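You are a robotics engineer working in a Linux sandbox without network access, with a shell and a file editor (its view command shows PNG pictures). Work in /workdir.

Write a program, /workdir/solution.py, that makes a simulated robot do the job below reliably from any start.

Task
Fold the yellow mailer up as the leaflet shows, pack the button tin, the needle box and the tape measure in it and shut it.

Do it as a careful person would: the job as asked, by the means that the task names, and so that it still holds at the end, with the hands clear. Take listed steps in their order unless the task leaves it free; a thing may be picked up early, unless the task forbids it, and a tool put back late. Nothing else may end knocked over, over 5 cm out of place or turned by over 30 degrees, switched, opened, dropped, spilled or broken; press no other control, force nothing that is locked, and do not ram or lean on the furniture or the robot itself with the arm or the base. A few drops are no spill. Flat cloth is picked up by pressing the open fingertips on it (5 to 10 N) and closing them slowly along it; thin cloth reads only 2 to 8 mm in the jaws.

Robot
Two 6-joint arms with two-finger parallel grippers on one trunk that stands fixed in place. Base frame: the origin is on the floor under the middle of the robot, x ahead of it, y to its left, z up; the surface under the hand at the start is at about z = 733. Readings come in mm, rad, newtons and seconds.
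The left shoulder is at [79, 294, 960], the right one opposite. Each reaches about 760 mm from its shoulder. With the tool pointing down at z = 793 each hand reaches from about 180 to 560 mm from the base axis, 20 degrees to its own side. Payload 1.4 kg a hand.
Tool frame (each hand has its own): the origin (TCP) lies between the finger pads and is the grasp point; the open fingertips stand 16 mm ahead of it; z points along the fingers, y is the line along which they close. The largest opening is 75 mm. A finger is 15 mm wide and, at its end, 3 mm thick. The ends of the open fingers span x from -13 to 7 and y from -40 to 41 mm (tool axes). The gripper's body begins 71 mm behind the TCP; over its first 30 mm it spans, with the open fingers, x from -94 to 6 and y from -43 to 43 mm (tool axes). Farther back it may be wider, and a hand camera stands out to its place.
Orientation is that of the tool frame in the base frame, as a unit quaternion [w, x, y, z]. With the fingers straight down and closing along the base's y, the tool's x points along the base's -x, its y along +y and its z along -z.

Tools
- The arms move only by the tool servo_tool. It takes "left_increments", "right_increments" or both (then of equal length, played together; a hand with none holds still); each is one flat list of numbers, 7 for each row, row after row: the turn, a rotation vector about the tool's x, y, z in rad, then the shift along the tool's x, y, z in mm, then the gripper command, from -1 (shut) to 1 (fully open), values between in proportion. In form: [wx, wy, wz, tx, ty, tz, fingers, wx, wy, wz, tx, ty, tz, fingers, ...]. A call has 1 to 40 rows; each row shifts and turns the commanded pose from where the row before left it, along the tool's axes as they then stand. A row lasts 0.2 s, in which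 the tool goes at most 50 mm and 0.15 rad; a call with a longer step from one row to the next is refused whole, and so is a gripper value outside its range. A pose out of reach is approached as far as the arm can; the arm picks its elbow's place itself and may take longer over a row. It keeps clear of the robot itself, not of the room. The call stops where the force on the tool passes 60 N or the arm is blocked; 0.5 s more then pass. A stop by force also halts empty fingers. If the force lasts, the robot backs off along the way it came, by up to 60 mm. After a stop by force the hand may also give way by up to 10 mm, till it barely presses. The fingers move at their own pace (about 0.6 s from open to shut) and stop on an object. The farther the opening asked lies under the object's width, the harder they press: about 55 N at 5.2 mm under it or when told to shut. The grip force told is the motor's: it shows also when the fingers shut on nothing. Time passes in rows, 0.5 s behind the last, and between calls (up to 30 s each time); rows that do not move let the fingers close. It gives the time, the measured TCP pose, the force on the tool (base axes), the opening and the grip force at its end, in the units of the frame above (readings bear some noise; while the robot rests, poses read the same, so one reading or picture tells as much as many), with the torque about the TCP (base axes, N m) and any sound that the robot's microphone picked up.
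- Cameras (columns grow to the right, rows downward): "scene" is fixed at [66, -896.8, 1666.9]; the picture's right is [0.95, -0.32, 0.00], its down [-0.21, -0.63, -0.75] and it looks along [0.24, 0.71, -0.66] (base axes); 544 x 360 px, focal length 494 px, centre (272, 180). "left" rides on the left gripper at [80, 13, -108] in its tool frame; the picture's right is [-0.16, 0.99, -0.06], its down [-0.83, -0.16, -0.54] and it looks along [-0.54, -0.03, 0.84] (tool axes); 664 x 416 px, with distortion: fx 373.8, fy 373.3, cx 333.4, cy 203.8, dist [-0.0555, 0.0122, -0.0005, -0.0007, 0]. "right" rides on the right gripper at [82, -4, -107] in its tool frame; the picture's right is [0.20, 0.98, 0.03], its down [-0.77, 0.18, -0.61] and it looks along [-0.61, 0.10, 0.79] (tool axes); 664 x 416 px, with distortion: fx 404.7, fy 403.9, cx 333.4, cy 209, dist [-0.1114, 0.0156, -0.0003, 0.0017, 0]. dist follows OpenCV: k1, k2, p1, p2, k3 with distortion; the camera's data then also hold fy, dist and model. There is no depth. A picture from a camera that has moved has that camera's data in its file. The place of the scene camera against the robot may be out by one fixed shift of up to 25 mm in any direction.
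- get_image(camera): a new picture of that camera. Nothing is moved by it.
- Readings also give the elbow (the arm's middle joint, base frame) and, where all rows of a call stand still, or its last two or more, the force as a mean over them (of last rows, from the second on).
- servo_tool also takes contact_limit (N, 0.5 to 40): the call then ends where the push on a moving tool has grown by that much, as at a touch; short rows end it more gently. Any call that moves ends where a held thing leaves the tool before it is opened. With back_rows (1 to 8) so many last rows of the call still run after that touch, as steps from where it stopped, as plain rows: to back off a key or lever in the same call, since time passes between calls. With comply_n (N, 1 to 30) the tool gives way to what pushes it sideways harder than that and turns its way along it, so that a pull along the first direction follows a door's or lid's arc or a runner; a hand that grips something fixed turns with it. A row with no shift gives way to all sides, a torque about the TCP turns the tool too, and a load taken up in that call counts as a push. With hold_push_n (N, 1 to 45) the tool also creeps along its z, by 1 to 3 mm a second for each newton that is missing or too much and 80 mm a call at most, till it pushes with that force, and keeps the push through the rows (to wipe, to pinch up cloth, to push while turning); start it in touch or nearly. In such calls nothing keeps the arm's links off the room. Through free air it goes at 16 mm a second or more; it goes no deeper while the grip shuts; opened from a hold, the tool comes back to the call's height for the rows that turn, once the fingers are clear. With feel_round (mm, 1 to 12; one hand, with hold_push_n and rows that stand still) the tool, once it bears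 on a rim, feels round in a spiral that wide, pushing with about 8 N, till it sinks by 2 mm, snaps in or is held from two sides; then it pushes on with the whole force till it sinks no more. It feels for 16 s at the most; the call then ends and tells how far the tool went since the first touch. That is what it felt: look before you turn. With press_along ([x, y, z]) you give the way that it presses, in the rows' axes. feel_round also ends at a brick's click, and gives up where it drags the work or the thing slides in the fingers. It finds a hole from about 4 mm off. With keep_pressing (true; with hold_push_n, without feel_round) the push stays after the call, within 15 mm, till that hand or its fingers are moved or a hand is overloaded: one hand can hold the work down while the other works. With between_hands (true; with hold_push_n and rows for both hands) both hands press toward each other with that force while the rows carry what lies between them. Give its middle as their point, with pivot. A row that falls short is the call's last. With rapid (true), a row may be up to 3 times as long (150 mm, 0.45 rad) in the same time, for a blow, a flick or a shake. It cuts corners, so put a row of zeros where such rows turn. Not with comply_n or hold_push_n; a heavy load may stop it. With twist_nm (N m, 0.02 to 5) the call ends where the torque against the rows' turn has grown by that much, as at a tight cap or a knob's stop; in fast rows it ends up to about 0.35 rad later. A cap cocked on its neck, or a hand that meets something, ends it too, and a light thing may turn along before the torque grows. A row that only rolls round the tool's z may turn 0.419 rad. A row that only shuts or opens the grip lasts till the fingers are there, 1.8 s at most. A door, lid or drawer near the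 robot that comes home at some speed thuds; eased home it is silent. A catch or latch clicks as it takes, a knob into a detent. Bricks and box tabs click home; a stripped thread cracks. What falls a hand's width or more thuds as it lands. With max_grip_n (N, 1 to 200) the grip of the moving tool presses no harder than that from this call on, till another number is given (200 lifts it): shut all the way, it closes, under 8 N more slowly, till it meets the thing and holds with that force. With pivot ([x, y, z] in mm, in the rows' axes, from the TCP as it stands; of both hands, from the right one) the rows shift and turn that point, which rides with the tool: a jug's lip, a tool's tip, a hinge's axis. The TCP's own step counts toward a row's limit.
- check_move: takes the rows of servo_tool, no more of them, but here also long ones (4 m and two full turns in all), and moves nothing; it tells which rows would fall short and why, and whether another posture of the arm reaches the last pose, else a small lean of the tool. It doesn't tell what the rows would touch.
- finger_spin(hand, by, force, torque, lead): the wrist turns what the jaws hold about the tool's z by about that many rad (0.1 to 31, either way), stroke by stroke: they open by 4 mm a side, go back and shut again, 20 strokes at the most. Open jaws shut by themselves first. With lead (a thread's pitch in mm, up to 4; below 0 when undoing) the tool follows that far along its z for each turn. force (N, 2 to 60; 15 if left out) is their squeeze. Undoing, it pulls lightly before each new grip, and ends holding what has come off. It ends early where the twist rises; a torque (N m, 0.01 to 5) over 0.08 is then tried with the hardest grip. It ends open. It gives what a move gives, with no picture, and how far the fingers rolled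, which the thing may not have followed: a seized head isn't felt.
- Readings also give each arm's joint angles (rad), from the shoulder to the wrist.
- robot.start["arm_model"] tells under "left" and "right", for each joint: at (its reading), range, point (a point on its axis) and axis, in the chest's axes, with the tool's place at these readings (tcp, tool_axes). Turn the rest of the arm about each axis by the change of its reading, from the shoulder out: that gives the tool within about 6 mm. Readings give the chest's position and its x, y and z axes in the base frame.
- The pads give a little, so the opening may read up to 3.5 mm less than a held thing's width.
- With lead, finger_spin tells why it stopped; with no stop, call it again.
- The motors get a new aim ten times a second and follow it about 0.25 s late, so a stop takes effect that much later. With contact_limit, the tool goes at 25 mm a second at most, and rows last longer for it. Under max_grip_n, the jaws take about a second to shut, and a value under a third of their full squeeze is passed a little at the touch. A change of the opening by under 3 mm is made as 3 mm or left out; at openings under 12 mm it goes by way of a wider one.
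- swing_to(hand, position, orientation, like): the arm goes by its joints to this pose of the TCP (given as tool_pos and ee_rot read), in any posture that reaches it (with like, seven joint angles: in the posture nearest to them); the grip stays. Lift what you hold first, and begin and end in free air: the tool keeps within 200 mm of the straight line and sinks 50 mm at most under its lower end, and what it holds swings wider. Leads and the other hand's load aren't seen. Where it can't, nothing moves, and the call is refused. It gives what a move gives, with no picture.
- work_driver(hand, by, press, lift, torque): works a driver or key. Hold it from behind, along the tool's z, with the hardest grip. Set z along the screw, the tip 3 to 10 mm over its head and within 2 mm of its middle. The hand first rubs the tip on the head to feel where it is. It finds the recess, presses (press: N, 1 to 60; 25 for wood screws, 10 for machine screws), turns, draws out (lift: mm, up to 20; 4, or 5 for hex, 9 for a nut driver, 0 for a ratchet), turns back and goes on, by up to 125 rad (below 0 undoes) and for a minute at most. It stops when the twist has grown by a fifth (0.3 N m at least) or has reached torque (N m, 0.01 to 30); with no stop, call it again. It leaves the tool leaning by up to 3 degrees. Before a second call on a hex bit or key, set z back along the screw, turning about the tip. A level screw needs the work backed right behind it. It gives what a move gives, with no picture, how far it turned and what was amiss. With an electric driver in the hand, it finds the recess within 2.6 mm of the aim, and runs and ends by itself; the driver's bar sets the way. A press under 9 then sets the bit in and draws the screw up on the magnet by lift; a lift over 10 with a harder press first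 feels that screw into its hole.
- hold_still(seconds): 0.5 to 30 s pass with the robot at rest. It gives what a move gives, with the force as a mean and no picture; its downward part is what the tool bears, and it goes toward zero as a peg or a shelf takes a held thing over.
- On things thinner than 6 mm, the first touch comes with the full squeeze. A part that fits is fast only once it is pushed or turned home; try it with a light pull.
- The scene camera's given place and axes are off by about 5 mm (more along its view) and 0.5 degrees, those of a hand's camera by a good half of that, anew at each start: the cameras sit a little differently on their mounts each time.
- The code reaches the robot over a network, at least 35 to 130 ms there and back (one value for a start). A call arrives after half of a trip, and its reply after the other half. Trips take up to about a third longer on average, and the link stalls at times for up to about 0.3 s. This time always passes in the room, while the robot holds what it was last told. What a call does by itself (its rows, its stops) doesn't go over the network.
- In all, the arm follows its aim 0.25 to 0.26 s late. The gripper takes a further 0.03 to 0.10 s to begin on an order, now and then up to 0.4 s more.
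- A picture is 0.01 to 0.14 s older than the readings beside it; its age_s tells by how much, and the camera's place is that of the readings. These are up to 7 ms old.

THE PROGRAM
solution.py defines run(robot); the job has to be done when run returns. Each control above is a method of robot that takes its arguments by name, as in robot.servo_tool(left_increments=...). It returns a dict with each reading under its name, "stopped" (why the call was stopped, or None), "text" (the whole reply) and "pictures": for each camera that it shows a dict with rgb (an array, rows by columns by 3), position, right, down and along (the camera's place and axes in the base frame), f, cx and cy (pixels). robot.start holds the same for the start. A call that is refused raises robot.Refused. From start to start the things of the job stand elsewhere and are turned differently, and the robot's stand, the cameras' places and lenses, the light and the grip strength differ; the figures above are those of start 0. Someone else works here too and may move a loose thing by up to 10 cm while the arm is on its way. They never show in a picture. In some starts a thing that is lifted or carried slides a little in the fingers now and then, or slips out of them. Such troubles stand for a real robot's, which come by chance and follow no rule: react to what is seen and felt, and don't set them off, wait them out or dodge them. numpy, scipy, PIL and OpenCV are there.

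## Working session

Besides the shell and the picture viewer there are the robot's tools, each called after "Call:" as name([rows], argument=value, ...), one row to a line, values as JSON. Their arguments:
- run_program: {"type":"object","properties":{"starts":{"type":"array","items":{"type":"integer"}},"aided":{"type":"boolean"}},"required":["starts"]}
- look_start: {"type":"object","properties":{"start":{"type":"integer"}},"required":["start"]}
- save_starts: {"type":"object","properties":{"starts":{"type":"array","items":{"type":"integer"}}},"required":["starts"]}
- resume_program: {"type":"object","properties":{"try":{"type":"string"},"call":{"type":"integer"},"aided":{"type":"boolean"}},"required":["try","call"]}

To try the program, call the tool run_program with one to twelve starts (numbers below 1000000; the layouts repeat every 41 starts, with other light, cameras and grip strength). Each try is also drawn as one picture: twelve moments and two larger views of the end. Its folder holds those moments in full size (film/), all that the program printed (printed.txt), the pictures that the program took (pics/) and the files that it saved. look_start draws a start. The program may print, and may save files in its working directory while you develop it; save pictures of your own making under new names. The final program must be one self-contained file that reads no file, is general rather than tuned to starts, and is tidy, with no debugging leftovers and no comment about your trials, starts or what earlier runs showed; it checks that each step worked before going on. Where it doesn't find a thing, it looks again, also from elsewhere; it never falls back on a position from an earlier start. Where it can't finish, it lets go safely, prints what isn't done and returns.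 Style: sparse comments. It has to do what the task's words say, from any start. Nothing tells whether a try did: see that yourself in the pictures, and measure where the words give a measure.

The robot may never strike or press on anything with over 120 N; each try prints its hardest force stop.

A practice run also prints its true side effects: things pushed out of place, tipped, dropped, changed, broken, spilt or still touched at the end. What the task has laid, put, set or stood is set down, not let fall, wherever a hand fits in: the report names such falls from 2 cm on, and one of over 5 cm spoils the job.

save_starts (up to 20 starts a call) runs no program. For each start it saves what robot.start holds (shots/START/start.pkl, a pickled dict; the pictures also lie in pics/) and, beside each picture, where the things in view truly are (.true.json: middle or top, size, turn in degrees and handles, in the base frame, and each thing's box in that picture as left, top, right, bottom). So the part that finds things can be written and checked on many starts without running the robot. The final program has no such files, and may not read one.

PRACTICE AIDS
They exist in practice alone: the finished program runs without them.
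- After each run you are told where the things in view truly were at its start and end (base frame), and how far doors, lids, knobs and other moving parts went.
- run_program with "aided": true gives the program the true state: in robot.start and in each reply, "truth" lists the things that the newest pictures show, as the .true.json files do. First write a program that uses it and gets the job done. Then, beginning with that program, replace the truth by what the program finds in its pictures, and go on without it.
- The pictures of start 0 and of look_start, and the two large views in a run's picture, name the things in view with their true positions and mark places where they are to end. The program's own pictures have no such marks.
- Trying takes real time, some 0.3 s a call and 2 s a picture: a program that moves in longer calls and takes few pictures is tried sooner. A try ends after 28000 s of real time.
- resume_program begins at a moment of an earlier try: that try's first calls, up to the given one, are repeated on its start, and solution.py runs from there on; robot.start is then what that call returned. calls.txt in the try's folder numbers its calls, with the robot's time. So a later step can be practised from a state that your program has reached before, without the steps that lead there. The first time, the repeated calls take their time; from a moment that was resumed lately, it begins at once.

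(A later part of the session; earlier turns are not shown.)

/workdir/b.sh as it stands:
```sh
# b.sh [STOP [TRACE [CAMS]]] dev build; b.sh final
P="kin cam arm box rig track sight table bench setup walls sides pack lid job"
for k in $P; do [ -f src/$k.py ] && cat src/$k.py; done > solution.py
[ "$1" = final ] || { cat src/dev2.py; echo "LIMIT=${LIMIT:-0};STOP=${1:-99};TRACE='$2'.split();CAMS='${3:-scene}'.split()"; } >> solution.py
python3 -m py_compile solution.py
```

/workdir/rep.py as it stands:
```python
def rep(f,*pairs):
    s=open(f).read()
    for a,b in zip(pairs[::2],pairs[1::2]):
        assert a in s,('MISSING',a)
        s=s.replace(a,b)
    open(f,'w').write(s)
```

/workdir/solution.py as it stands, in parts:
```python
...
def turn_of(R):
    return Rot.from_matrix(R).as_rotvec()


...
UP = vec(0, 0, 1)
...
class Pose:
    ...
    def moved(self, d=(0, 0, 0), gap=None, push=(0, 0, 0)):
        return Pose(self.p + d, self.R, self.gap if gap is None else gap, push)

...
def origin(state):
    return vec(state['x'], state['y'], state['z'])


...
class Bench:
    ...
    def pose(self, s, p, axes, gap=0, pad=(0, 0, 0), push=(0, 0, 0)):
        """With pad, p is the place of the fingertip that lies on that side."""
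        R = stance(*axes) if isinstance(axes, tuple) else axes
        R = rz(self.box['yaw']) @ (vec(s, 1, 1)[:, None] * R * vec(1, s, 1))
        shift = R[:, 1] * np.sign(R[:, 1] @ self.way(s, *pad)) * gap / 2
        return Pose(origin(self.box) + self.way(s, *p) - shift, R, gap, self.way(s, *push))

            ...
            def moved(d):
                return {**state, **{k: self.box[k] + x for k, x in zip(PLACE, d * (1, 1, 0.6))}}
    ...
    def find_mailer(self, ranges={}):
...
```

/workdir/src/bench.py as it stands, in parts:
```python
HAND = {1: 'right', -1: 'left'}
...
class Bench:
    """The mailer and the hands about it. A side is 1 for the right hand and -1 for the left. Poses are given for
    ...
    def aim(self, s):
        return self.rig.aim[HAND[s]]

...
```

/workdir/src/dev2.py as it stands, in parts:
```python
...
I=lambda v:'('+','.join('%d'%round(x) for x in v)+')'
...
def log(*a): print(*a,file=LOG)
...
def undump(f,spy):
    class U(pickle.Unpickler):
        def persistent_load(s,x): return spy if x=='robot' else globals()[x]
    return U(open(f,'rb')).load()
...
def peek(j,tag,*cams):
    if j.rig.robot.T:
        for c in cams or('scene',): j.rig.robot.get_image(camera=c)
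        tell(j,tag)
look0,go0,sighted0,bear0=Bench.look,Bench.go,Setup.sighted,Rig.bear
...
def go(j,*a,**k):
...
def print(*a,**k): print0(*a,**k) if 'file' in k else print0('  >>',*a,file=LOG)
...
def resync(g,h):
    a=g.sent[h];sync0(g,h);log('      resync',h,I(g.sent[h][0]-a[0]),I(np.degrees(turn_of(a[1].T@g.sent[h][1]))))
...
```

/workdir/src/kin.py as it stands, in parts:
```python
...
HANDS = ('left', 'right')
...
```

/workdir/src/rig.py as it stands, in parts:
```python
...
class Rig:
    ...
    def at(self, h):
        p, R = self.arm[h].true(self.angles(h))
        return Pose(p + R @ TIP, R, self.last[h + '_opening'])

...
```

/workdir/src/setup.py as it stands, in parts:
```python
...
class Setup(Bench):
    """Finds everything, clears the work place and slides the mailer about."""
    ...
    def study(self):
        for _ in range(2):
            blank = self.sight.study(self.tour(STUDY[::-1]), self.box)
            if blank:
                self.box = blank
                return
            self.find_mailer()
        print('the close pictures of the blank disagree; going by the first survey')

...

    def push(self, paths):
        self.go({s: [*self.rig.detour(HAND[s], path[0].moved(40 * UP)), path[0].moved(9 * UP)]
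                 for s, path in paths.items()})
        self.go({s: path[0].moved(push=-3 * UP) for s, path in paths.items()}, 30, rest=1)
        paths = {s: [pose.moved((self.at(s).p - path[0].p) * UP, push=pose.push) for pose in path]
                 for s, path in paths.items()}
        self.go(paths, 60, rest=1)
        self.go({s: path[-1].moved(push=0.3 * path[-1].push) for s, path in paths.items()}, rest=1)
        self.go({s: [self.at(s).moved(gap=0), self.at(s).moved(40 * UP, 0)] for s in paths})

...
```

```bash
cd /workdir && cat src/job.py src/dev2.py src/sight.py
```

```text
class Job(Lid):
    def steps(self):
        return [('finding everything', self.survey), ('squaring the blank up', self.square_up),
                ('measuring the blank', self.study),
                *((HAND[s] + ' back ear', self.crease_back_ear, s) for s in HAND), ('back wall', self.raise_back, -1),
                ('creasing the front wall', self.start_front, -1), ('front wall', self.raise_front, 1),
                *((HAND[s] + ' front ear', self.sweep_front_ear, s) for s in HAND),
                *((HAND[s] + ' side wall', self.fold_side, s) for s in HAND),
                *(('packing the ' + name, self.pack, name) for name in LAYOUT),
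                *((HAND[s] + ' lid wing', self.fold_wing, s) for s in HAND),
                ('tuck flap', self.crease_tuck, 1), ('shutting the lid', self.shut, 1)]

    def release(self):
        """Takes the load off both hands, then opens and withdraws each as far as it will go."""
        def relax(s):
            self.go({s: self.at(s).moved(gap=self.aim(s).gap)}, rest=1)

        def back_off(s):
            self.let_go(s, self.at(s).gap + 16 if self.aim(s).gap == 0 and self.at(s).gap > 0.8 else 0)

        for action in (relax, back_off, self.park, self.park):
            for s in HAND:
                with suppress(Exception):
                    action(s)

    def perform(self, step, *args):
        for _ in range(3):
            try:
                step(*args)
                return True
            except Exception as why:
                print('trouble:', why)
                self.release()
        return False


def run(robot):
    job = Job(robot)
    steps = job.steps()
    for i, (_, *step) in enumerate(steps):
        if not job.perform(*step):
            return print('not done:', ', '.join(name for name, *_ in steps[i:]))
    print('the mailer is folded, packed and shut')


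import pickle,os,sys,io,traceback,time
np.set_printoptions(precision=1,suppress=True,linewidth=200)
NAME={k:'yellow mailer '+{'front':'front wall','back':'back wall','tuck':'tuck flap'}.get(k,k.replace('outer','outer wall').replace('inner','inner wall').replace('top','wall top').replace('wing','lid wing')) for k in CREASES}
SHORT=lambda k:''.join({'left':'L','right':'R','front':'f','back':'b','ear':'E','outer':'o','inner':'i','top':'t','wing':'W'}.get(w,w) for w in k.split())
I=lambda v:'('+','.join('%d'%round(x) for x in v)+')'
JOB=[]
LOG=open('log.txt','w',1)
def log(*a): print(*a,file=LOG)
class Spy:
    def __init__(s,robot): s.r=robot;s.n=0;s.left=LIMIT;s.start=robot.start;s.Refused=robot.Refused;s.T={};s.told={};s.off=None;s.t=0
    def __getattr__(s,k):
        def f(**kw):
            s.left-=1;assert s.left!=0,'LIMIT'
            s.n+=1;r=getattr(s.r,k)(**kw);s.t=r.get('t',s.t)
            if k=='servo_tool' and ('calls' in TRACE or 'grips' in TRACE and (34 in JOB[0].rig.carried.values() and len(kw.get('left_increments',kw.get('right_increments')))>7 or sys._getframe(3).f_code.co_name=='grip_lightly' and max(r['left_grasp_force'],r['right_grasp_force'])>.29)):
                for h in HANDS:
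                    if h+'_increments' in kw:
                        w=np.reshape(kw[h+'_increments'],(-1,7));log('     c',s.n,'%.1f'%s.t,h[0],len(w),'g%.2f'%w[-1,6],kw.get('max_grip_n',''),'open',r[h+'_opening'],'gf',r[h+'_grasp_force'],I(r[h+'_tool_pos']),'F',I(r[h+'_force']))
            if k=='get_image' and 'heard' in r['text']: log('  ! heard in picture',s.n,r['text'].count('click'))
            if k=='get_image': s.T.update({t['name']:dict(t,n=s.n) for t in r.get('truth') or []})
            else:
                notes=[l for l in r['text'].split('\n') if l and 'stops so far' not in l and not l.startswith(('left_','right_','left joints','right joints','chest','t:','truth'))]
                if notes: log('  !',s.n,str(notes)[:250])
            return r
        return f
def dump(o,f):
    class P(pickle.Pickler):
        def persistent_id(s,x): return 'robot' if isinstance(x,Spy) else x.__name__ if isinstance(x,type) and globals().get(x.__name__) is x else None
    with open(f,'wb') as h: P(h).dump(o)
def undump(f,spy):
    class U(pickle.Unpickler):
        def persistent_load(s,x): return spy if x=='robot' else globals()[x]
    return U(open(f,'rb')).load()
def tell(j,tag,est=()):
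    spy=j.rig.robot;T=spy.T;m=T.get('yellow mailer');o=[]
    for k in CREASES:
        a=T.get(NAME[k],{}).get('now')
        if k in est: o.append('%s=%s~%.0f'%(SHORT(k),'' if a is None or T[NAME[k]].get('n',0)<spy.n-2 else '%.0f'%a,j.box[k]));spy.told[k]=a or 0
        elif a is not None and abs(a-spy.told.get(k,0))>1.9: o.append('%s=%.0f'%(SHORT(k),a));spy.told[k]=a
    for h in HANDS:
        P=[T.get(NAME[h+k],{}) for k in ROLL]
        if all(p.get('n',0)>=spy.n-3 for p in P[1:]) and P[1]['now']+P[2]['now']>150 and tag[0]==' ':
            a=np.radians(np.cumsum([P[0]['now'] if P[0].get('n',0)>=spy.n-3 else 90,P[1]['now'],P[2]['now']]));o.append('%s[%.1f %.1f %.1f]tab%.1f'%(h[0],np.degrees(a[0]),P[1]['now'],P[2]['now'],98.3+np.cos(a)@(55,6.8,56)))
    b=vec(*(j.box[k] for k in PLACE));tag[0]==' ' or o.append('box'+I(b))
    if m:
        e=b-(*m['centre'][:2],m['yaw']);e[2]=wrap(e[2])
        if tag in('survey','study'): spy.off=e
        tag[0]==' ' and o.append('T'+I([*m['centre'],m['yaw']]));o.append('err'+I(e-(0 if spy.off is None else spy.off))+(' tilt%d'%m['tilt'] if m['tilt'] else ''))
    for s,h in HAND.items():
        e=(j.at(s).p-j.aim(s).p)@rz(j.box['yaw'])
        if np.linalg.norm(e)>7 or j.aim(s).push.any(): o.append('%s e%s P%s g%.0f'%(h[0],I(e),I(j.aim(s).push@rz(j.box['yaw'])),j.at(s).gap)+(' F'+I(j.rig.last[h+'_force']@rz(j.box['yaw'])) if j.aim(s).push[2]<-22 else ''))
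    log('%4d %4ds %s:'%(spy.n,spy.t,tag),*o)
def peek(j,tag,*cams):
    if j.rig.robot.T:
        for c in cams or('scene',): j.rig.robot.get_image(camera=c)
        tell(j,tag)
look0,go0,sighted0,bear0=Bench.look,Bench.go,Setup.sighted,Rig.bear
def look(j,sides,ranges={},earlier=[],**k):
    tag=sys._getframe(1).f_code.co_name;before=dict(j.box);views0=j.views;got=list(earlier)
    j.views=lambda *s:got.extend(views0(*s)) or got[-len(s):]
    try: fit=look0(j,sides,ranges,earlier,**k);tag+=' %d %.2f'%(fit.met,fit.share);return fit
    except Trouble: tag+=' FAILED';raise
    finally:
        del j.views;tell(j,tag,ranges)
        dump(dict(before=before,after=dict(j.box),ranges=ranges,T=j.rig.robot.T,off=j.rig.robot.off,tints=j.sight.tints,views=[dict(n=v.n,hand=v.hand,p=v.p,R=v.R,f=v.f,c=v.c,dist=v.dist,free=np.packbits(v.free>0)) for v in got]),'look%04d.pkl'%j.rig.robot.n)
def go(j,*a,**k):
    f=sys._getframe(1)
    if '+'+f.f_code.co_name in TRACE:
        ways={s:[w] if isinstance(w,Pose) else list(w) for s,w in a[0].items()}
        for i in range(max(map(len,ways.values()))):
            go0(j,{s:w[min(i,len(w)-1)] for s,w in ways.items()},*a[1:],**k);peek(j,'  %s+%d.%d'%(f.f_code.co_name,f.f_lineno-f.f_code.co_firstlineno,i),*CAMS)
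        return
    go0(j,*a,**k)
    if f.f_code.co_name in TRACE: peek(j,'  %s+%d'%(f.f_code.co_name,f.f_lineno-f.f_code.co_firstlineno),*CAMS)
grip0=Bench.grip
def grip(j,*a,**k):
    r=grip0(j,*a,**k)
    if '+'+sys._getframe(1).f_code.co_name in TRACE: peek(j,'  grip %.1f'%r,*CAMS)
    return r
Bench.grip=grip
def sighted(j,thing,*a):
    r=sighted0(j,thing,*a);t=j.rig.robot.T.get(thing.name);log('%4d  '%j.rig.robot.n,thing.name,I(thing.p),'seen',r and I([*r.p,r.yaw]),t and 'true'+I([*(t['centre']+j.rig.robot.off*(1,1,0)),t['yaw'],t['tilt']]))
    v=a[0][0];im=v.rgb[:,:,::-1].copy();U=lambda X:np.round(v.project(np.array(X))[0]).astype('i4');o=(r or thing).outline();P=j.rig.at(v.hand)
    for z in(0,thing.height): cv2.polylines(im,[U(o+z*UP)],True,(0,255,0) if r else (0,0,255))
    for y in(-.5,.5): cv2.polylines(im,[U([P.p+P.R@(x,y*P.gap,z) for x,z in((6,-30),(6,0),(-6,0),(-31,-30))])],False,(0,255,255))
    cv2.imwrite('s%04d.png'%j.rig.robot.n,im);return r
def bear(g,*a,**k):
    r=bear0(g,*a,**k);log('      bear %.1f'%r);return r
Bench.look,Bench.go,Setup.sighted,Rig.bear=look,go,sighted,bear
view0=Sight.view
def view(t,h):
    v=view0(t,h);v.n=t.rig.robot.n;return v
Sight.view=view
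play0=Rig.go
def rgo(g,ways,*a,**k):
    play0(g,ways,*a,**k)
    if '+'+sys._getframe(1).f_code.co_name in TRACE: peek(JOB[0],'    '+sys._getframe(1).f_code.co_name,*CAMS)
    if sys._getframe(1).f_code.co_name in TRACE:
        x=''
        if g.robot.T and sys._getframe(1).f_code.co_name=='follow':
            g.nf=getattr(g,'nf',0)+1
            if g.nf%2: return
            h=list(ways)[0];g.robot.get_image(camera='scene');b=JOB[0].box;A=[g.robot.T[NAME[k]]['now'] for k in('lid','tuck')];p,R=spot('tuck',vec(0,228.7,0),*A);m=g.robot.T['yellow mailer']
            x='L%.0f T%.0f r'%tuple(A)+I((((g.at(h).p-g.at(h).R[:,1]*np.sign(g.at(h).R[0,1])*g.at(h).gap/2-origin(b))@rz(b['yaw'])-p)@R)[1:])+I([*m['centre'][:2],m['yaw'],m['tilt']])
        log('   ',g.robot.n,*['e'+I((g.at(h).p-g.aim[h].p)@rz(-90))+'P'+I(g.aim[h].push@rz(-90)) for h in ways],x)
Rig.go=rgo
print0=print
def print(*a,**k): print0(*a,**k) if 'file' in k else print0('  >>',*a,file=LOG)
def run(robot):
    spy=Spy(robot);start=os.getcwd().split('start')[-1].split('_')[0];done=0;t0=time.time()
    key=lambda r:np.r_[r['left_tool_pos'],r['right_tool_pos'],r['t']]
    if robot.start['t']>0:
        f=min(('/workdir/ck2/'+k for k in os.listdir('/workdir/ck2') if k.split('_')[0]==start),key=lambda k:abs(np.array(k[:-4].split('_')[1:],float)-key(robot.start)).sum())
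        j,done,d=undump(f,spy);spy.__dict__.update(d);j.rig.__dict__.setdefault('adrift',set());j.rig.__dict__.setdefault('chest',166);j.posts=BESIDE_LID if done>15 else OVER_TRAY;log('resumed',f,key(robot.start))
    else: j=Job(spy)
    JOB.append(j)
    try:
        for i,(_,step,*args) in enumerate(j.steps()):
            if i<done: continue
            name=step.__name__;assert j.perform(step,*args)
            spy.T and spy.get_image(camera='scene');j.rig.wait(.5);tell(j,name);log('CK',i,name,*args,'call',spy.n);os.makedirs('/workdir/ck2',exist_ok=True)
            dump((j,i+1,{k:spy.__dict__[k] for k in('n','T','told','off')}),'/workdir/ck2/%s_%s.pkl'%(start,'_'.join('%.1f'%x for x in key(j.rig.last))))
            if i==STOP or done-i-1==STOP: break
    except (Exception,SystemExit) as e: log('LIMIT' if str(e)=='LIMIT' else 'FAILED' if isinstance(e,AssertionError) else traceback.format_exc()[-700:]);peek(j,'end','left','right','scene')
    log('real %ds'%(time.time()-t0))
sync0=Rig.resync
def resync(g,h):
    a=g.sent[h];sync0(g,h);log('      resync',h,I(g.sent[h][0]-a[0]),I(np.degrees(turn_of(a[1].T@g.sent[h][1]))))
Rig.resync=resync
perform0=Job.perform
def perform(j,step,*a):
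    def loud(*a):
        try: step(*a)
        except Trouble: raise
        except Exception as e:
            if str(e)=='LIMIT': raise SystemExit('LIMIT')
            log(traceback.format_exc()[-500:]);raise
    return perform0(j,loud,*a)
Job.perform=perform


GRID = np.stack(np.meshgrid(np.arange(0, 1000, 4.0), np.arange(-700, 700, 4.0), 0.0, indexing='ij'), -1)[:, :, 0]


def from_above(view, layer, z):
    """A layer of a picture laid out on the grid at height z; zero where it isn't seen."""
    uv, seen = view.project(GRID + z * UP)
    return cv2.remap(layer.astype('f4') * view.free, uv.astype('f4'), None, cv2.INTER_LINEAR) * seen


def footprint(state):
    R, t = frames(state)
    cells = np.zeros(GRID.shape[:2], 'u1')
    for k, (*_, outline) in enumerate(PANELS.values()):
        cv2.fillPoly(cells, [np.round((outline @ R[k].T + t[k] - GRID[0, 0])[:, 1::-1] / 4).astype('i4')], 1)
    return cells


def find_blank(views, box):
    votes = sum(from_above(view, 2 * view.card - 1, box['z']) for view in views).clip(-1, 1)
    votes = cv2.copyMakeBorder(votes, 75, 75, 75, 75, cv2.BORDER_CONSTANT)
    best = []
    for yaw in range(-270, 90, 5):
        stamp = footprint({**box, 'x': 300, 'y': -400, 'yaw': yaw})[:151, :151].astype('f4')
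        _, score, _, (j, i) = cv2.minMaxLoc(cv2.matchTemplate(votes, stamp, cv2.TM_CCORR))
        best.append((score / stamp.sum(), {**box, 'x': GRID[i, j, 0], 'y': GRID[i, j, 1], 'yaw': yaw}))
    return max(best, key=lambda b: b[0])


def fingertips(view):
    """Where the ends of the open fingers seem to lie in the tool's axes."""
    tips = []
    for side in (-39, 39):
        Y, Z = np.meshgrid(side + np.arange(-14, 14, 0.1), np.arange(30, 0, -0.1))
        uv = view.pixels((np.stack([np.full(Y.shape, 6), Y, Z], -1) - view.mount[0]) @ view.mount[1])[0]
        patch = cv2.remap(view.rgb.max(2).astype('f4'), uv.astype('f4'), None, cv2.INTER_LINEAR)
        dark = patch < (np.percentile(patch[-60:], 5) + np.median(patch)) / 2 + 1
        _, labels, stats, _ = cv2.connectedComponentsWithStats(dark.astype('u1'))
        finger = labels == 1 + stats[1:, 4].argmax()
        row = np.argmax(finger.sum(1) >= 15)
        tips.append((6, np.average(Y[row:row + 20], weights=finger[row:row + 20] + 1e-9), Z[row, 0]))
    return tips


class Sight:
    """The hands' cameras. Pictures of the flat blank tell by how much the arms' readings are off."""

    def __init__(self, rig):
        self.rig = rig
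        self.tints, self.tips = {h: [] for h in HANDS}, {h: [] for h in HANDS}
        self.fixes, self.places = [], []

    def view(self, h):
        rig = self.rig
        view = View(rig.picture(h), np.median(self.tints[h] or [(0.5, 1.0)], 0))
        p, R = rig.read(h)
        view.hand, view.q, view.mount = h, rig.angles(h), (R.T @ (view.p - p), R.T @ view.R)
        for k in HANDS:
            solids = rig.arm[k].solids(rig.angles(k), rig.last[k + '_opening'])
            self.placed(view).hide(solids[:3] if k == h else solids)
        if rig.last[h + '_opening'] > 74.5:
            self.tips[h].append(fingertips(view))
        return view

    def placed(self, view):
        view.p, view.R = self.rig.arm[view.hand].camera(view.q, view.mount)
        return view

    def fix(self, view, blank):
        """Finds where a picture was taken against the flat blank."""
        nudge = climb(lambda d: likeness([view.nudged(d * (5, 5, 5, 1, 1, 1))], blank, 0), np.zeros(6), (3, 1, 0.4))
        fit = refine([view.nudged(nudge * (5, 5, 5, 1, 1, 1))], blank, {}, (25, 4), (14, 10, 7, 5, 3, 2.5, 2.5))
        if fit.met < 60 or fit.share < 0.7:
            return False
        seen, M = fit.views[0], rz(blank['yaw'])
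        noise = fit.cover + np.diag(np.repeat((0.4, 0.12), 3) ** 2)
        self.fixes.append((view.hand, view.q, view.mount, self.rig.arm[view.hand].terms(view.q), len(self.places) - 1,
                           M.T @ (seen.p - origin(blank)), M.T @ seen.R, np.linalg.inv(np.linalg.cholesky(noise))))
        r, g, b = np.median(view.smooth[::2, ::2][silhouette(seen, frames(blank)) & (view.votes != 0)], 0)
        self.tints[view.hand].append((b / g, g / r))
        return True

    def calibrate(self, blank):
        """Fits both arms' errors and the blank's places to all fixes; gives the newest place."""
        arms, n = self.rig.arm, len(ERRORS)
        tips = {h: np.median(self.tips[h], 0) for h in HANDS}

        def misses(x):
            errors, places, out, mounts = dict(zip(HANDS, (x[:n], x[n:2 * n]))), x[2 * n + 1:].reshape(-1, 3), [], {}
            for h, q, mounts[h], terms, k, p, R, whiten in self.fixes:
                (a, A), M = arms[h].camera(q, mounts[h], errors[h], terms), rz(places[k, 2])
                D = A.T @ M @ R
                miss = whiten @ np.r_[A.T @ (M @ p + (*places[k, :2], x[2 * n]) - a),
                                      np.degrees((D - D.T)[(2, 0, 1), (1, 2, 0)]) / 2]
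                out.append(miss / (1 + miss @ miss / 30) ** 0.25)
            for h, (c, _) in mounts.items():
                lean, shift = turn(np.radians(errors[h][33:])), errors[h][30:33]
                out += [1000 * (unit(lean @ (tip - c)) - unit(vec(6, y, 16) - c - shift))
                        for tip, y in zip(tips[h], (-39.5, 38.5))]
            return np.concatenate([*out, x[:2 * n] / np.tile(ERRORS, 2), (x[2 * n:] - first[2 * n:]) / 50])

        first = np.r_[arms['left'].errors, arms['right'].errors, blank['z'], np.ravel(self.places)]
        x = least_squares(misses, first, method='lm', ftol=1e-3).x
        good = np.linalg.norm(misses(x)[:6 * len(self.fixes)].reshape(-1, 6), axis=1) < 6.5
        self.fixes = [fix for fix, ok in zip(self.fixes, good) if ok]
        for h, errors in zip(HANDS, (x[:n], x[n:2 * n])):
            arms[h].errors = errors
            self.rig.rebase(h)
        self.places = list(x[2 * n + 1:].reshape(-1, 3))
        blank = {**blank, 'z': x[2 * n], **dict(zip(PLACE, self.places[-1]))}
        return blank if good.all() else self.calibrate(blank)

    def study(self, views, blank):
        """Takes in pictures of the blank at one place; gives that place, or None if too few of them agree."""
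        before = list(self.fixes)
        self.places.append([blank[k] for k in PLACE])
        for _ in range(2):
            self.fixes = list(before)
            count = sum(self.fix(self.placed(view), blank) for view in views)
            blank = self.calibrate(blank)
        kept = [fix[0] for fix in self.fixes if fix[4] == len(self.places) - 1]
        if len(kept) > 0.8 * count and all(kept.count(h) >= 3 for h in HANDS):
            return blank
        self.fixes = before
        self.calibrate(blank)
```

```bash
cd /workdir && ls runs | tail -14; head -c 3500 runs/140_start64/log.txt; sed -n 172,215p runs/140_start64/calls.txt | cut -c1-260
```

```text
138_start54
139_start54
140_start107
140_start44
140_start54
140_start60
140_start61
140_start64
140_start67
140_start70
140_start72
140_start74
140_start75
140_start80
  50   61s survey: box(443,18,-92) err(0,0,0)
CK 0 survey call 50
  54   tape measure (440,308,727) seen (448,317,727,-2) true(448,319,731,149,0)
  59   tape measure (448,317,727) seen (447,317,727,11) true(448,319,731,149,0)
  63   tape measure (447,317,727) seen (452,317,716,11) true(448,319,731,149,0)
  82   tape measure (390,381,727) seen (387,386,727,14) true(386,391,731,159,0)
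  88   needle box (588,-244,727) seen (602,-249,727,28) true(600,-253,732,27,0)
  93   needle box (602,-249,727) seen (602,-252,727,28) true(600,-253,732,27,0)
  97   needle box (602,-252,727) seen (602,-249,727,28) true(600,-253,732,27,0)
 138   needle box (393,-382,727) seen (394,-383,727,164) true(390,-384,732,-15,0)
 144   button tin (648,232,727) seen (654,229,727,0) true(654,234,733,-115,0)
 148   button tin (654,229,727) seen (664,229,720,0) true(654,234,733,-115,0)
 167   button tin (394,502,727) seen (380,499,727,5) true(377,504,733,-76,0)
 172  231s look_round 783 0.93: box(443,18,-92) err(0,1,0)
 183  250s look_round 739 0.92: box(416,16,-98) err(0,1,0)
 194  268s look_round 733 0.91: box(416,16,-98) err(0,1,0)
 205  286s look_round 754 0.92: box(410,16,-97) err(1,0,-1)
 216  305s look_round 756 0.92: box(410,15,-97) err(0,0,0)
 227  323s look_round 757 0.92: box(408,18,-97) err(0,1,0)
 238  342s look_round 757 0.92: box(407,20,-98) err(0,1,0)
 249  360s look_round 774 0.93: box(405,23,-99) err(0,0,0)
 260  378s look_round 754 0.91: box(406,23,-99) err(0,0,0)
 271  396s look_round 762 0.92: box(406,23,-99) err(0,0,0)
 282  414s look_round 770 0.93: box(406,23,-99) err(0,0,0)
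 293  433s look_round 758 0.91: box(405,23,-99) err(0,0,0)
  >> trouble: the mailer will not slide into place
 313  461s look_round 767 0.92: box(406,23,-99) err(0,0,0)
 324  479s look_round 755 0.92: box(406,23,-99) err(0,0,0)
 335  497s look_round 762 0.92: box(406,23,-99) err(0,0,0)
 346  515s look_round 754 0.92: box(405,23,-99) err(0,0,0)
 357  534s look_round 758 0.92: box(405,23,-99) err(0,0,0)
 368  552s look_round 763 0.92: box(406,23,-99) err(0,0,0)
 379  570s look_round 781 0.94: box(405,23,-99) err(0,0,0)
 390  588s look_round 774 0.93: box(406,23,-99) err(0,0,0)
 401  606s look_round 763 0.92: box(406,23,-99) err(0,0,0)
 412  624s look_round 765 0.93: box(406,23,-99) err(0,0,0)
 423  642s look_round 756 0.92: box(406,23,-99) err(0,0,0) l e(-1,-2,7) P(0,0,0) g74
 434  660s look_round 768 0.93: box(406,23,-99) err(0,0,0) l e(-1,0,9) P(0,0,0) g75
  >> trouble: the mailer will not slide into place
 454  689s look_round 771 0.93: box(406,23,-99) err(0,1,0) l e(-1,-1,7) P(0,0,0) g75
 465  707s look_round 769 0.92: box(405,23,-99) err(0,0,0) l e(-1,-1,8) P(0,0,0) g75
 476  724s look_round 762 0.91: box(406,23,-99) err(0,0,0) l e(-1,-2,10) P(0,0,0) g75
 487  742s look_round 763 0.92: box(406,23,-99) err(0,0,0) l e(-1,-2,8) P(0,0,0) g75
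 498  760s look_round 756 0.91: box(405,23,-99) err(0,1,0) l e(-1,-1,10) P(0,0,0) g75
 509  778s look_round 763 0.92: box(406,24,-99) err(0,1,0) l e(-2,0,9) P(0,0,0) g75
 520  796s look_round 760 0.92: box(405,27,-99) err(1,1,0) r e(-3,8,0) P(0,0,0) g74 l e(0,-1,9) P(0,0,0) g75
 531  814s look_round 771 0.93: box(405,27,-99) err(1,1,0) r e(-1,7,-3) P(0,0,0) g75 l e(-2,-3,10) P(0,0,0) g75
 542  832s look_round 769 0.93: box(405,28,-99) err(1,2,0) r e(-6,2,-3) P(0,0,0) g75 l e(-2,-1,9) P(0,0,0) g75
 553  850s look_round 768 0.93: box(405,28,-99) err(1,1,0) r e(-6,7,-3) P(0,0,0) g75 l e(-4,-2,11) P(0,0,0) g75
 564  867s look_round 766 0.93: bo172 232.3 s get_image
173 235.8 s servo_tool
174 237.1 s servo_tool
175 241.2 s servo_tool
176 242.2 s servo_tool
177 243.5 s servo_tool
178 244.9 s servo_tool
179 246.4 s servo_tool
180 248.8 s servo_tool
181 250.0 s hold_still
182 250.1 s get_image
183 250.3 s get_image
184 253.8 s servo_tool
185 255.1 s servo_tool
186 259.4 s servo_tool
187 260.5 s servo_tool
188 261.7 s servo_tool
189 263.2 s servo_tool
190 264.6 s servo_tool
191 267.1 s servo_tool
192 268.3 s hold_still
193 268.5 s get_image
194 268.6 s get_image
195 272.2 s servo_tool
196 273.4 s servo_tool
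197 277.7 s servo_tool
198 278.8 s servo_tool
199 280.0 s servo_tool
200 281.6 s servo_tool
201 283.0 s servo_tool
202 285.6 s servo_tool
203 286.7 s hold_still
204 286.9 s get_image
205 287.0 s get_image
206 290.8 s servo_tool
207 292.0 s servo_tool
208 296.3 s servo_tool
209 297.3 s servo_tool
210 298.6 s servo_tool
211 300.1 s servo_tool
212 301.5 s servo_tool
213 304.0 s servo_tool
214 305.3 s hold_still
215 305.5 s get_image
```

```bash
cd /workdir && cat >> src/dev2.py <<'E'
push0=Setup.push
def push(j,paths):
    for s,p in paths.items(): log('      push',HAND[s],I(p[0].p),I(p[1].p),I(p[-1].p),len(p),'z',I(100*p[0].R[:,2]),I(100*p[-1].R[:,2]))
    push0(j,paths)
Setup.push=push
go1=Bench.go
def go2(j,*a,**k):
    if sys._getframe(1).f_code.co_name!='push' or 'push' not in TRACE: return go(j,*a,_f=sys._getframe(1),**k)
    go0(j,*a,**k);log('       ',j.rig.robot.n,*[HAND[s][0]+I(j.at(s).p)+I(j.at(s).p-j.aim(s).p)+'F'+I(j.rig.last[HAND[s]+'_force']) for s in a[0]])
    if len(a)>1 and a[1]==60: peek(j,'  push',*CAMS)
Bench.go=go2
E
python3 - <<'E'
from rep import rep
rep('src/dev2.py',"def go(j,*a,**k):\n    f=sys._getframe(1)\n","def go(j,*a,_f=None,**k):\n    f=_f\n")
E
LIMIT=160 sh b.sh 99 push "left right scene"
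```

```text
(no output)
```

Call:
resume_program(try="140_start64", call=50, aided=true)

```text
start 64: the program ran to its end; ended at 278 s after 162 calls; force stops 0; side effects: none; picture: runs/141_start64/film.png
truly, at the start (base frame, mm): yellow mailer middle [454.0, 19.0, 724.0], turned -92.0 degrees; button tin middle [665.0, 235.0, 733.0], turned -115.0 degrees; yellow mailer inside top [458.0, 19.0, 725.0], turned -92.0 degrees; needle box middle [611.0, -252.0, 732.0], turned 27.0 degrees; tape measure middle [459.0, 320.0, 731.0], turned 149.0 degrees; yellow mailer right front ear middle [365.0, -100.0, 724.0], turned to -0.0 degrees (shut 90.0, open 0.0); yellow mailer front wall middle [368.0, 21.0, 724.0], turned to 0.0 degrees (shut 90.0, open 0.0); yellow mailer right outer wall middle [450.0, -107.0, 724.0], turned to -0.0 degrees (shut 90.0, open 0.0); yellow mailer right wall top middle [449.0, -138.0, 724.0], turned to 0.0 degrees (shut 90.0, open 0.0); yellow mailer right inner wall middle [448.0, -168.0, 724.0], turned to 0.0 degrees (shut 90.0, open 0.0); yellow mailer right back ear middle [536.0, -105.0, 724.0], turned to 0.0 degrees (shut 90.0, open 0.0); yellow mailer left front ear middle [372.0, 142.0, 724.0], turned to -0.0 degrees (shut 90.0, open 0.0); yellow mailer back wall middle [541.0, 16.0, 724.0], turned to -0.0 degrees (shut 90.0, open 0.0); yellow mailer left outer wall middle [458.0, 145.0, 724.0], turned to -0.0 degrees (shut 90.0, open 0.0); yellow mailer left wall top middle [458.0, 176.0, 724.0], turned to 0.0 degrees (shut 90.0, open 0.0); yellow mailer left inner wall middle [459.0, 206.0, 724.0], turned to 0.0 degrees (shut 90.0, open 0.0)
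truly, at the end (base frame, mm): yellow mailer middle [422.0, 19.0, 724.0], turned -97.0 degrees; yellow mailer inside top [426.0, 19.0, 725.0], turned -97.0 degrees; needle box middle [405.0, -384.0, 732.0], turned -14.0 degrees; tape measure middle [395.0, 390.0, 731.0], turned 166.0 degrees; yellow mailer right inner wall middle [400.0, -167.0, 724.0], turned to 0.0 degrees (shut 90.0, open 0.0); yellow mailer right front ear middle [323.0, -91.0, 724.0], turned to 0.0 degrees (shut 90.0, open 0.0); yellow mailer left front ear middle [352.0, 149.0, 724.0], turned to 0.0 degrees (shut 90.0, open 0.0); yellow mailer right wall top middle [403.0, -137.0, 724.0], turned to 0.0 degrees (shut 90.0, open 0.0); yellow mailer right outer wall middle [407.0, -106.0, 724.0], turned to -0.0 degrees (shut 90.0, open 0.0); yellow mailer left wall top middle [441.0, 175.0, 724.0], turned to -0.0 degrees (shut 90.0, open 0.0); yellow mailer left outer wall middle [437.0, 144.0, 724.0], turned to 0.0 degrees (shut 90.0, open 0.0); yellow mailer left inner wall middle [445.0, 205.0, 724.0], turned to -0.0 degrees (shut 90.0, open 0.0); yellow mailer front wall middle [337.0, 30.0, 724.0], turned to -0.0 degrees (shut 90.0, open 0.0); yellow mailer right back ear middle [492.0, -111.0, 724.0], turned to 0.0 degrees (shut 90.0, open 0.0); yellow mailer left back ear middle [521.0, 129.0, 724.0], turned to 0.0 degrees (shut 90.0, open 0.0); yellow mailer back wall middle [508.0, 9.0, 724.0], turned to -0.0 degrees (shut 90.0, open 0.0)
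truly, parts that move: yellow mailer right front ear turns from 90 (shut) to 0 (open) degrees: -0 at the start, -0 to -0 on the way, 0 at the end; yellow mailer front wall turns from 90 (shut) to 0 (open) degrees: 0 at the start, 0 to 0 on the way, -0 at the end; yellow mailer right outer wall turns from 90 (shut) to 0 (open) degrees: -0 at the start, -0 to -0 on the way, -0 at the end; yellow mailer right wall top turns from 90 (shut) to 0 (open) degrees: 0 at the start, 0 to 0 on the way, 0 at the end; yellow mailer right inner wall turns from 90 (shut) to 0 (open) degrees: 0 at the start, 0 to 0 on the way, 0 at the end; yellow mailer right back ear turns from 90 (shut) to 0 (open) degrees: 0 at the start, 0 to 0 on the way, 0 at the end; yellow mailer left front ear turns from 90 (shut) to 0 (open) degrees: -0 at the start, -0 to -0 on the way, 0 at the end; yellow mailer back wall turns from 90 (shut) to 0 (open) degrees: -0 at the start, -0 to -0 on the way, -0 at the end
```

```bash
cd /workdir && tail -n +13 runs/141_start64/log.txt | cut -c1-200; ls runs/141_start64/pics | tail -22 | tr '\n' ' '
```

```text
 169  221s look_round 776 0.93: box(443,18,-92) err(0,0,0)
      push right (515,-154,728) (499,-133,727) (457,-149,727) 14 z (12,4,-99) (0,0,-100)
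      push left (372,190,727) (388,169,727) (337,149,727) 14 z (0,0,-100) (0,0,-100)
        170 r(515,-154,736)(0,0,-1)F(-2,0,1) l(371,191,734)(-1,1,-2)F(0,0,1)
        171 r(511,-156,727)(-4,-2,0)F(-1,-1,5) l(368,190,721)(-4,0,-6)F(0,0,0)
        172 r(459,-153,727)(2,-4,0)F(4,2,2) l(319,152,718)(-18,3,-3)F(1,-1,0)
 175  230s   push: T(427,19,724,-97) err(27,0,5) r e(4,2,0) P(1,-2,-2) g0 l e(-2,-18,-3) P(1,-2,-2) g0
        176 r(455,-154,728)(-2,-5,1)F(3,2,-1) l(327,151,720)(-10,2,-1)F(-1,0,-1)
        177 r(458,-155,769)(2,-1,2)F(-2,0,-1) l(328,152,760)(1,1,1)F(0,-2,-4)
 183  240s look_round 743 0.91: box(416,19,-98) err(0,0,0)
      push right (468,-160,727) (455,-137,727) (457,-149,727) 14 z (0,0,-100) (0,0,-100)
      push left (363,198,727) (376,175,727) (337,149,727) 14 z (0,0,-100) (0,0,-100)
        184 r(466,-161,736)(-2,-2,0)F(1,0,1) l(361,198,733)(-2,1,-3)F(0,0,0)
        185 r(463,-163,727)(-5,-4,0)F(-3,-2,3) l(358,198,721)(-5,1,-6)F(0,0,1)
        186 r(459,-150,727)(2,-1,0)F(0,2,2) l(322,147,718)(-15,-2,-3)F(1,0,0)
 189  249s   push: T(423,18,724,-97) err(3,2,-1) r e(1,2,0) P(2,1,-2) g0 l e(4,-14,-3) P(2,-2,-2) g0
        190 r(457,-151,727)(0,-2,0)F(0,1,-1) l(328,147,719)(-9,-2,-2)F(0,0,-1)
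        191 r(460,-150,768)(2,0,1)F(2,1,-3) l(330,145,759)(2,-2,-1)F(1,-1,-2)
 197  259s look_round 753 0.91: box(412,18,-97) err(1,0,0)
      push right (468,-160,727) (455,-137,727) (457,-149,727) 14 z (0,0,-100) (0,0,-100)
      push left (357,196,727) (370,173,727) (337,149,727) 14 z (0,0,-100) (0,0,-100)
        198 r(466,-159,737)(-2,1,1)F(2,0,0) l(353,194,735)(-4,-1,-1)F(0,0,1)
        199 r(464,-160,727)(-4,0,0)F(0,1,7) l(353,195,723)(-4,0,-4)F(-1,-1,0)
        200 r(459,-153,727)(2,-4,0)F(2,2,1) l(321,147,720)(-16,-2,-3)F(1,0,0)
 203  268s   push: T(422,19,724,-97) err(1,0,0) r e(4,2,0) P(2,1,-2) g0 l e(4,-16,-3) P(2,-2,-2) g0
        204 r(458,-153,727)(1,-4,1)F(0,-1,0) l(327,148,722)(-10,-1,-1)F(0,-1,-1)
        205 r(461,-155,770)(3,-2,3)F(0,-1,-1) l(327,147,765)(1,-1,3)F(1,-1,-2)
 209  277s look_round: box(397,0,-90) err(-14,-18,7)
LIMIT
 212  277s end: box(397,0,-90) err(-14,-18,7)
real 153s
219_left.json 219_left.png 220_right.json 220_right.png 221_scene.json 221_scene.png 228_right.json 228_right.png 229_left.json 229_left.png 234_left.json 234_left.png 235_right.json 235_right.png 236_scene.json 236_scene.png 243_left.json 243_left.png 244_right.json 244_right.png 245_scene.json 245_scene.png 
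```

```bash
cd /workdir && for d in runs/140_*; do echo $d $(grep -c "look_round" $d/log.txt) $(grep "look_round" $d/log.txt | grep -c " e(") $(tail -2 $d/log.txt | head -1); done; grep "look_round" runs/140_start64/log.txt | tail -4 | cut -c1-170; grep -h "look_round" runs/140_start{44,54,60,61,67,70,72,74,75,80,107}/log.txt | grep " e(" | tail -8 | cut -c1-190
```

```text
runs/140_start107 32 0 CK 18 shut 1 call 1111
runs/140_start44 28 2 CK 18 shut 1 call 930
runs/140_start54 29 1 CK 18 shut 1 call 946
runs/140_start60 29 1 CK 18 shut 1 call 957
runs/140_start61 27 0 CK 18 shut 1 call 884
runs/140_start64 36 14 594 912s end: box(397,0,-90) err(-6,-32,10) r e(-3,9,1) P(0,0,0) g75 l e(-1,0,10) P(0,0,0) g74
runs/140_start67 28 1 CK 18 shut 1 call 938
runs/140_start70 27 1 CK 18 shut 1 call 983
runs/140_start72 30 1 CK 18 shut 1 call 974
runs/140_start74 30 2 CK 18 shut 1 call 980
runs/140_start75 29 1 CK 18 shut 1 call 994
runs/140_start80 30 0 CK 18 shut 1 call 979
 542  832s look_round 769 0.93: box(405,28,-99) err(1,2,0) r e(-6,2,-3) P(0,0,0) g75 l e(-2,-1,9) P(0,0,0) g75
 553  850s look_round 768 0.93: box(405,28,-99) err(1,1,0) r e(-6,7,-3) P(0,0,0) g75 l e(-4,-2,11) P(0,0,0) g75
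 564  867s look_round 766 0.93: box(405,28,-99) err(1,1,0) l e(-3,-1,11) P(0,0,0) g75
 575  885s look_round 754 0.91: box(405,28,-99) err(1,1,0) r e(-5,7,-4) P(0,0,0) g75 l e(-2,0,11) P(0,0,0) g75
 558  862s look_round 823 0.84: box(400,5,-91) err(3,0,-1) r e(-1,4,7) P(0,0,0) g75
 535  820s look_round 860 0.87: f=88~88 b=~88 LfE=89~91 box(419,2,-79) err(1,-1,1) l e(1,6,6) P(0,0,0) g75
 554  868s look_round 903 0.86: f=~88 b=~90 LfE=89~91 box(409,-1,-86) err(1,0,0) l e(1,5,5) P(0,0,0) g75
 519  812s look_round 902 0.87: f=88~88 b=~90 LfE=93~95 box(399,2,-88) err(1,0,1) l e(0,4,6) P(0,0,0) g75
 633  982s look_round 807 0.82: box(407,1,-90) err(3,0,0) r e(-1,5,7) P(0,0,0) g75
 656 1018s look_round 801 0.80: box(407,5,-86) err(2,2,0) r e(-1,4,7) P(0,0,0) g75
 682 1054s look_round 821 0.82: box(406,4,-87) err(1,1,0) l e(2,3,7) P(0,0,0) g75
 665 1025s look_round 789 0.84: box(414,1,-86) err(3,0,1) r e(0,4,6) P(0,0,0) g75
```

```bash
cd /workdir && python3 - <<'E'
from rep import rep
rep('src/setup.py','''    def push(self, paths):
''','''    def touch_down(self, poses):
        """Lowers the fingertips at these poses till they sink no further."""
        for _ in range(5):
            heights = {s: self.at(s).p[2] - pose.p[2] for s, pose in poses.items()}
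            self.go({s: pose.moved(min(heights[s] - 3, 0) * UP, push=-3 * UP) for s, pose in poses.items()}, 30, rest=1)
            if all(self.at(s).p[2] - pose.p[2] > heights[s] - 1.5 for s, pose in poses.items()):
                return

    def push(self, paths):
''','''        self.go({s: path[0].moved(push=-3 * UP) for s, path in paths.items()}, 30, rest=1)
''','''        self.touch_down({s: path[0] for s, path in paths.items()})
''','''            self.find_mailer()
            if np.linalg.norm(origin(goal)''','''            if n == 8:
                self.study()
            self.find_mailer()
            if np.linalg.norm(origin(goal)''')
rep('src/dev2.py',"f_code.co_name!='push' or","f_code.co_name not in('push','touch_down') or")
E
LIMIT=0 sh b.sh 99 push scene
cat > /tmp/dr.py <<'E'
import sys,os,glob
os.chdir('/tmp');sys.path.insert(0,'/workdir')
import solution as S, numpy as np
class R: start={};Refused=Exception
for st in sys.argv[1:]:
    fs=sorted(glob.glob('/workdir/ck2/%s_*'%st),key=os.path.getmtime)[-19:]
    for f in fs[::3]:
        j,done,d=S.undump(f,None)
        print(st,done,d['n'],*[S.I(j.at(s).p-j.aim(s).p)+S.I(10*np.degrees(S.turn_of(j.at(s).R@j.aim(s).R.T))) for s in (1,-1)])
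E
python3 /tmp/dr.py 107 80 74
```

```text
107 1 50 (0,0,0)(-2,2,0) (2,-2,0)(1,-3,1)
107 4 335 (-3,1,-2)(-2,10,1) (-1,-1,1)(3,3,0)
107 7 446 (1,3,1)(0,-2,-1) (-1,-1,0)(1,3,1)
107 10 530 (-1,1,-1)(-4,2,-1) (-2,0,1)(2,3,-1)
107 13 846 (-1,1,1)(1,0,0) (-1,0,-2)(1,4,0)
107 16 967 (0,2,3)(2,-4,-1) (0,-2,1)(2,0,-3)
107 19 1111 (1,2,2)(4,-5,-1) (2,-1,2)(-1,-1,-2)
80 1 50 (2,0,0)(-2,2,0) (1,0,0)(1,0,2)
80 4 213 (-1,1,0)(1,3,2) (1,0,-1)(2,0,-1)
80 7 357 (2,2,1)(3,-2,0) (-1,0,-2)(3,7,1)
80 10 476 (0,0,-3)(1,2,2) (1,3,-2)(3,2,2)
80 13 707 (1,1,1)(0,0,3) (-1,-1,1)(-3,1,-1)
80 16 834 (0,0,1)(3,0,-1) (-1,-2,5)(-1,-6,-1)
80 19 979 (-4,2,0)(0,5,-2) (0,-3,4)(-2,-9,0)
74 1 50 (-1,-1,-1)(-1,2,0) (1,0,-1)(2,-1,0)
74 4 269 (-1,-1,-4)(-4,2,-2) (-1,2,0)(0,1,3)
74 7 380 (1,-1,-1)(-2,-1,-1) (-1,2,0)(3,2,1)
74 10 463 (-1,-2,-2)(-3,-1,1) (2,2,-1)(1,-4,4)
74 13 718 (0,1,0)(-1,0,-1) (4,-1,2)(-7,-6,1)
74 16 830 (-1,0,-1)(-1,-1,-2) (1,0,-1)(0,0,2)
74 19 980 (-1,-1,0)(0,-3,0) (0,0,1)(-5,-5,-1)
```

```bash
cd /workdir && python3 - <<'E'
from rep import rep
rep('src/dev2.py',"    log('real %ds'","    for h in 2*HANDS if 'sync' in TRACE else (): j.rig.resync(h)\n    log('real %ds'")
E
LIMIT=1400 sh b.sh 99 "push sync" scene
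```

```text
(no output)
```

Call:
resume_program(try="140_start64", call=50, aided=true)

```text
start 64: the program ran to its end; ended at 1622 s after 977 calls; force stops 0; side effects: none; picture: runs/142_start64/film.png
truly, at the start (base frame, mm): yellow mailer middle [454.0, 19.0, 724.0], turned -92.0 degrees; button tin middle [665.0, 235.0, 733.0], turned -115.0 degrees; yellow mailer inside top [458.0, 19.0, 725.0], turned -92.0 degrees; needle box middle [611.0, -252.0, 732.0], turned 27.0 degrees; tape measure middle [459.0, 320.0, 731.0], turned 149.0 degrees; yellow mailer right front ear middle [365.0, -100.0, 724.0], turned to -0.0 degrees (shut 90.0, open 0.0); yellow mailer front wall middle [368.0, 21.0, 724.0], turned to 0.0 degrees (shut 90.0, open 0.0); yellow mailer right outer wall middle [450.0, -107.0, 724.0], turned to -0.0 degrees (shut 90.0, open 0.0); yellow mailer right wall top middle [449.0, -138.0, 724.0], turned to 0.0 degrees (shut 90.0, open 0.0); yellow mailer right inner wall middle [448.0, -168.0, 724.0], turned to 0.0 degrees (shut 90.0, open 0.0); yellow mailer right back ear middle [536.0, -105.0, 724.0], turned to 0.0 degrees (shut 90.0, open 0.0); yellow mailer left front ear middle [372.0, 142.0, 724.0], turned to -0.0 degrees (shut 90.0, open 0.0); yellow mailer back wall middle [541.0, 16.0, 724.0], turned to -0.0 degrees (shut 90.0, open 0.0); yellow mailer left outer wall middle [458.0, 145.0, 724.0], turned to -0.0 degrees (shut 90.0, open 0.0); yellow mailer left wall top middle [458.0, 176.0, 724.0], turned to 0.0 degrees (shut 90.0, open 0.0); yellow mailer left inner wall middle [459.0, 206.0, 724.0], turned to 0.0 degrees (shut 90.0, open 0.0)
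truly, at the end (base frame, mm): yellow mailer middle [397.0, -5.0, 724.0], turned -87.0 degrees; yellow mailer left wall top middle [392.0, 90.0, 778.0], turned to 92.9 degrees (shut 90.0, open 0.0); yellow mailer right wall top middle [403.0, -100.0, 778.0], turned to 93.1 degrees (shut 90.0, open 0.0); yellow mailer left outer wall middle [392.0, 93.0, 751.0], turned to 89.5 degrees (shut 90.0, open 0.0); yellow mailer left inner wall middle [392.0, 86.0, 751.0], turned to 86.3 degrees (shut 90.0, open 0.0); yellow mailer right outer wall middle [403.0, -104.0, 751.0], turned to 89.5 degrees (shut 90.0, open 0.0); yellow mailer right lid wing middle [402.0, -93.0, 756.0], turned to 88.9 degrees (shut 90.0, open 0.0); yellow mailer right inner wall middle [403.0, -97.0, 751.0], turned to 86.2 degrees (shut 90.0, open 0.0); yellow mailer lid middle [398.0, -5.0, 776.0], turned to 91.1 degrees (shut 90.0, open 0.0); yellow mailer front wall middle [338.0, -9.0, 751.0], turned to 89.2 degrees (shut 90.0, open 0.0); yellow mailer tuck flap middle [341.0, -9.0, 750.0], turned to 88.4 degrees (shut 90.0, open 0.0); yellow mailer back wall middle [456.0, -2.0, 751.0], turned to 91.2 degrees (shut 90.0, open 0.0)
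truly, parts that move: yellow mailer right front ear turns from 90 (shut) to 0 (open) degrees: -0 at the start, -27.9 to 151.2 on the way, 89.5 at the end; yellow mailer front wall turns from 90 (shut) to 0 (open) degrees: 0 at the start, 0 to 146.4 on the way, 89.2 at the end; yellow mailer right outer wall turns from 90 (shut) to 0 (open) degrees: -0 at the start, -0 to 90.6 on the way, 89.5 at the end; yellow mailer right wall top turns from 90 (shut) to 0 (open) degrees: 0 at the start, 0 to 99.6 on the way, 93.1 at the end; yellow mailer right inner wall turns from 90 (shut) to 0 (open) degrees: 0 at the start, 0 to 109.8 on the way, 86.2 at the end; yellow mailer right back ear turns from 90 (shut) to 0 (open) degrees: 0 at the start, 0 to 150.3 on the way, 89.5 at the end; yellow mailer left front ear turns from 90 (shut) to 0 (open) degrees: -0 at the start, -27.9 to 149.9 on the way, 89.5 at the end; yellow mailer back wall turns from 90 (shut) to 0 (open) degrees: -0 at the start, -0 to 91.4 on the way, 91.2 at the end
```

```bash
cd /workdir && sed -n 13,34p runs/142_start64/log.txt | cut -c1-200; grep -E ">>|  !" runs/142_start64/log.txt | cut -c1-150; tail -7 runs/142_start64/log.txt | cut -c1-200
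```

```text
 168  218s look_round 772 0.93: box(444,18,-92) err(0,0,0)
      push right (515,-154,728) (499,-133,727) (457,-149,727) 14 z (12,4,-99) (0,0,-100)
      push left (372,190,727) (388,169,727) (337,149,727) 14 z (0,0,-100) (0,0,-100)
        169 r(513,-157,736)(-2,-3,-1)F(-2,-2,1) l(369,191,735)(-4,0,-1)F(0,0,0)
        170 r(510,-159,727)(-5,-5,-1)F(-8,-2,4) l(367,192,722)(-5,2,-5)F(0,0,0)
        171 r(510,-158,728)(-5,-4,3)F(-2,-1,4) l(366,190,714)(-7,0,-5)F(-2,2,3)
        172 r(510,-158,728)(-5,-4,3)F(0,1,4) l(367,190,713)(-5,0,3)F(-3,0,8)
        173 r(451,-155,727)(-6,-6,0)F(2,0,1) l(332,155,714)(-5,6,0)F(2,1,2)
 174  230s   push: T(409,6,724,-94) err(45,13,2) r e(7,-5,0) P(1,-2,-2) g0 l e(-6,-5,0) P(1,-2,-2) g0
        175 r(451,-155,727)(-6,-6,0)F(-1,0,0) l(332,155,714)(-5,6,0)F(0,-1,-1)
        176 r(454,-157,767)(3,-2,0)F(3,1,-2) l(336,156,756)(4,1,2)F(-2,0,0)
 182  239s look_round 775 0.92: box(399,5,-94) err(0,1,0)
      push right (464,-169,727) (449,-147,727) (457,-149,727) 14 z (0,0,-100) (0,0,-100)
      push left (334,180,727) (348,158,727) (337,149,727) 14 z (0,0,-100) (0,0,-100)
        183 r(463,-171,734)(-1,-2,-2)F(-4,-1,2) l(329,180,735)(-5,0,-1)F(-1,0,1)
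        184 r(461,-172,726)(-3,-2,-1)F(1,1,8) l(329,180,722)(-5,0,-5)F(0,0,0)
        185 r(461,-172,726)(-3,-3,3)F(-3,0,4) l(329,181,714)(-5,1,-5)F(0,0,1)
        186 r(461,-172,726)(-3,-3,3)F(-2,0,4) l(328,180,713)(-5,1,2)F(-2,2,7)
        187 r(461,-155,727)(4,-6,0)F(-2,-2,2) l(328,151,714)(-9,2,1)F(2,0,3)
 188  251s   push: T(409,3,724,-93) err(0,4,-1) r e(6,4,0) P(0,2,-2) g0 l e(-2,-9,1) P(1,-2,-2) g0
        189 r(462,-154,727)(5,-5,1)F(1,0,2) l(327,151,714)(-10,2,1)F(1,1,0)
        190 r(464,-155,769)(3,-1,2)F(-2,0,-2) l(329,150,757)(2,-1,4)F(0,-1,-3)
  ! 518 ['stopped in row 2 (right hand): the held thing left the tool; the commanded pose is now the measured one']
  ! 530 ['stopped in row 4 (right hand): the held thing left the tool; the commanded pose is now the measured one']
  ! 551 ['heard: click, click']
  ! 615 ['stopped in row 1 (left hand): the held thing left the tool; the commanded pose is now the measured one']
  ! 650 ['heard: click, click']
1019 1608s shut: box(387,-11,-87) err(0,-4,1)
CK 18 shut 1 call 1019
      resync left (0,0,-2) (0,0,0)
      resync right (-4,1,-1) (0,0,0)
      resync left (0,0,0) (0,0,0)
      resync right (-1,0,1) (0,0,0)
real 1945s
```

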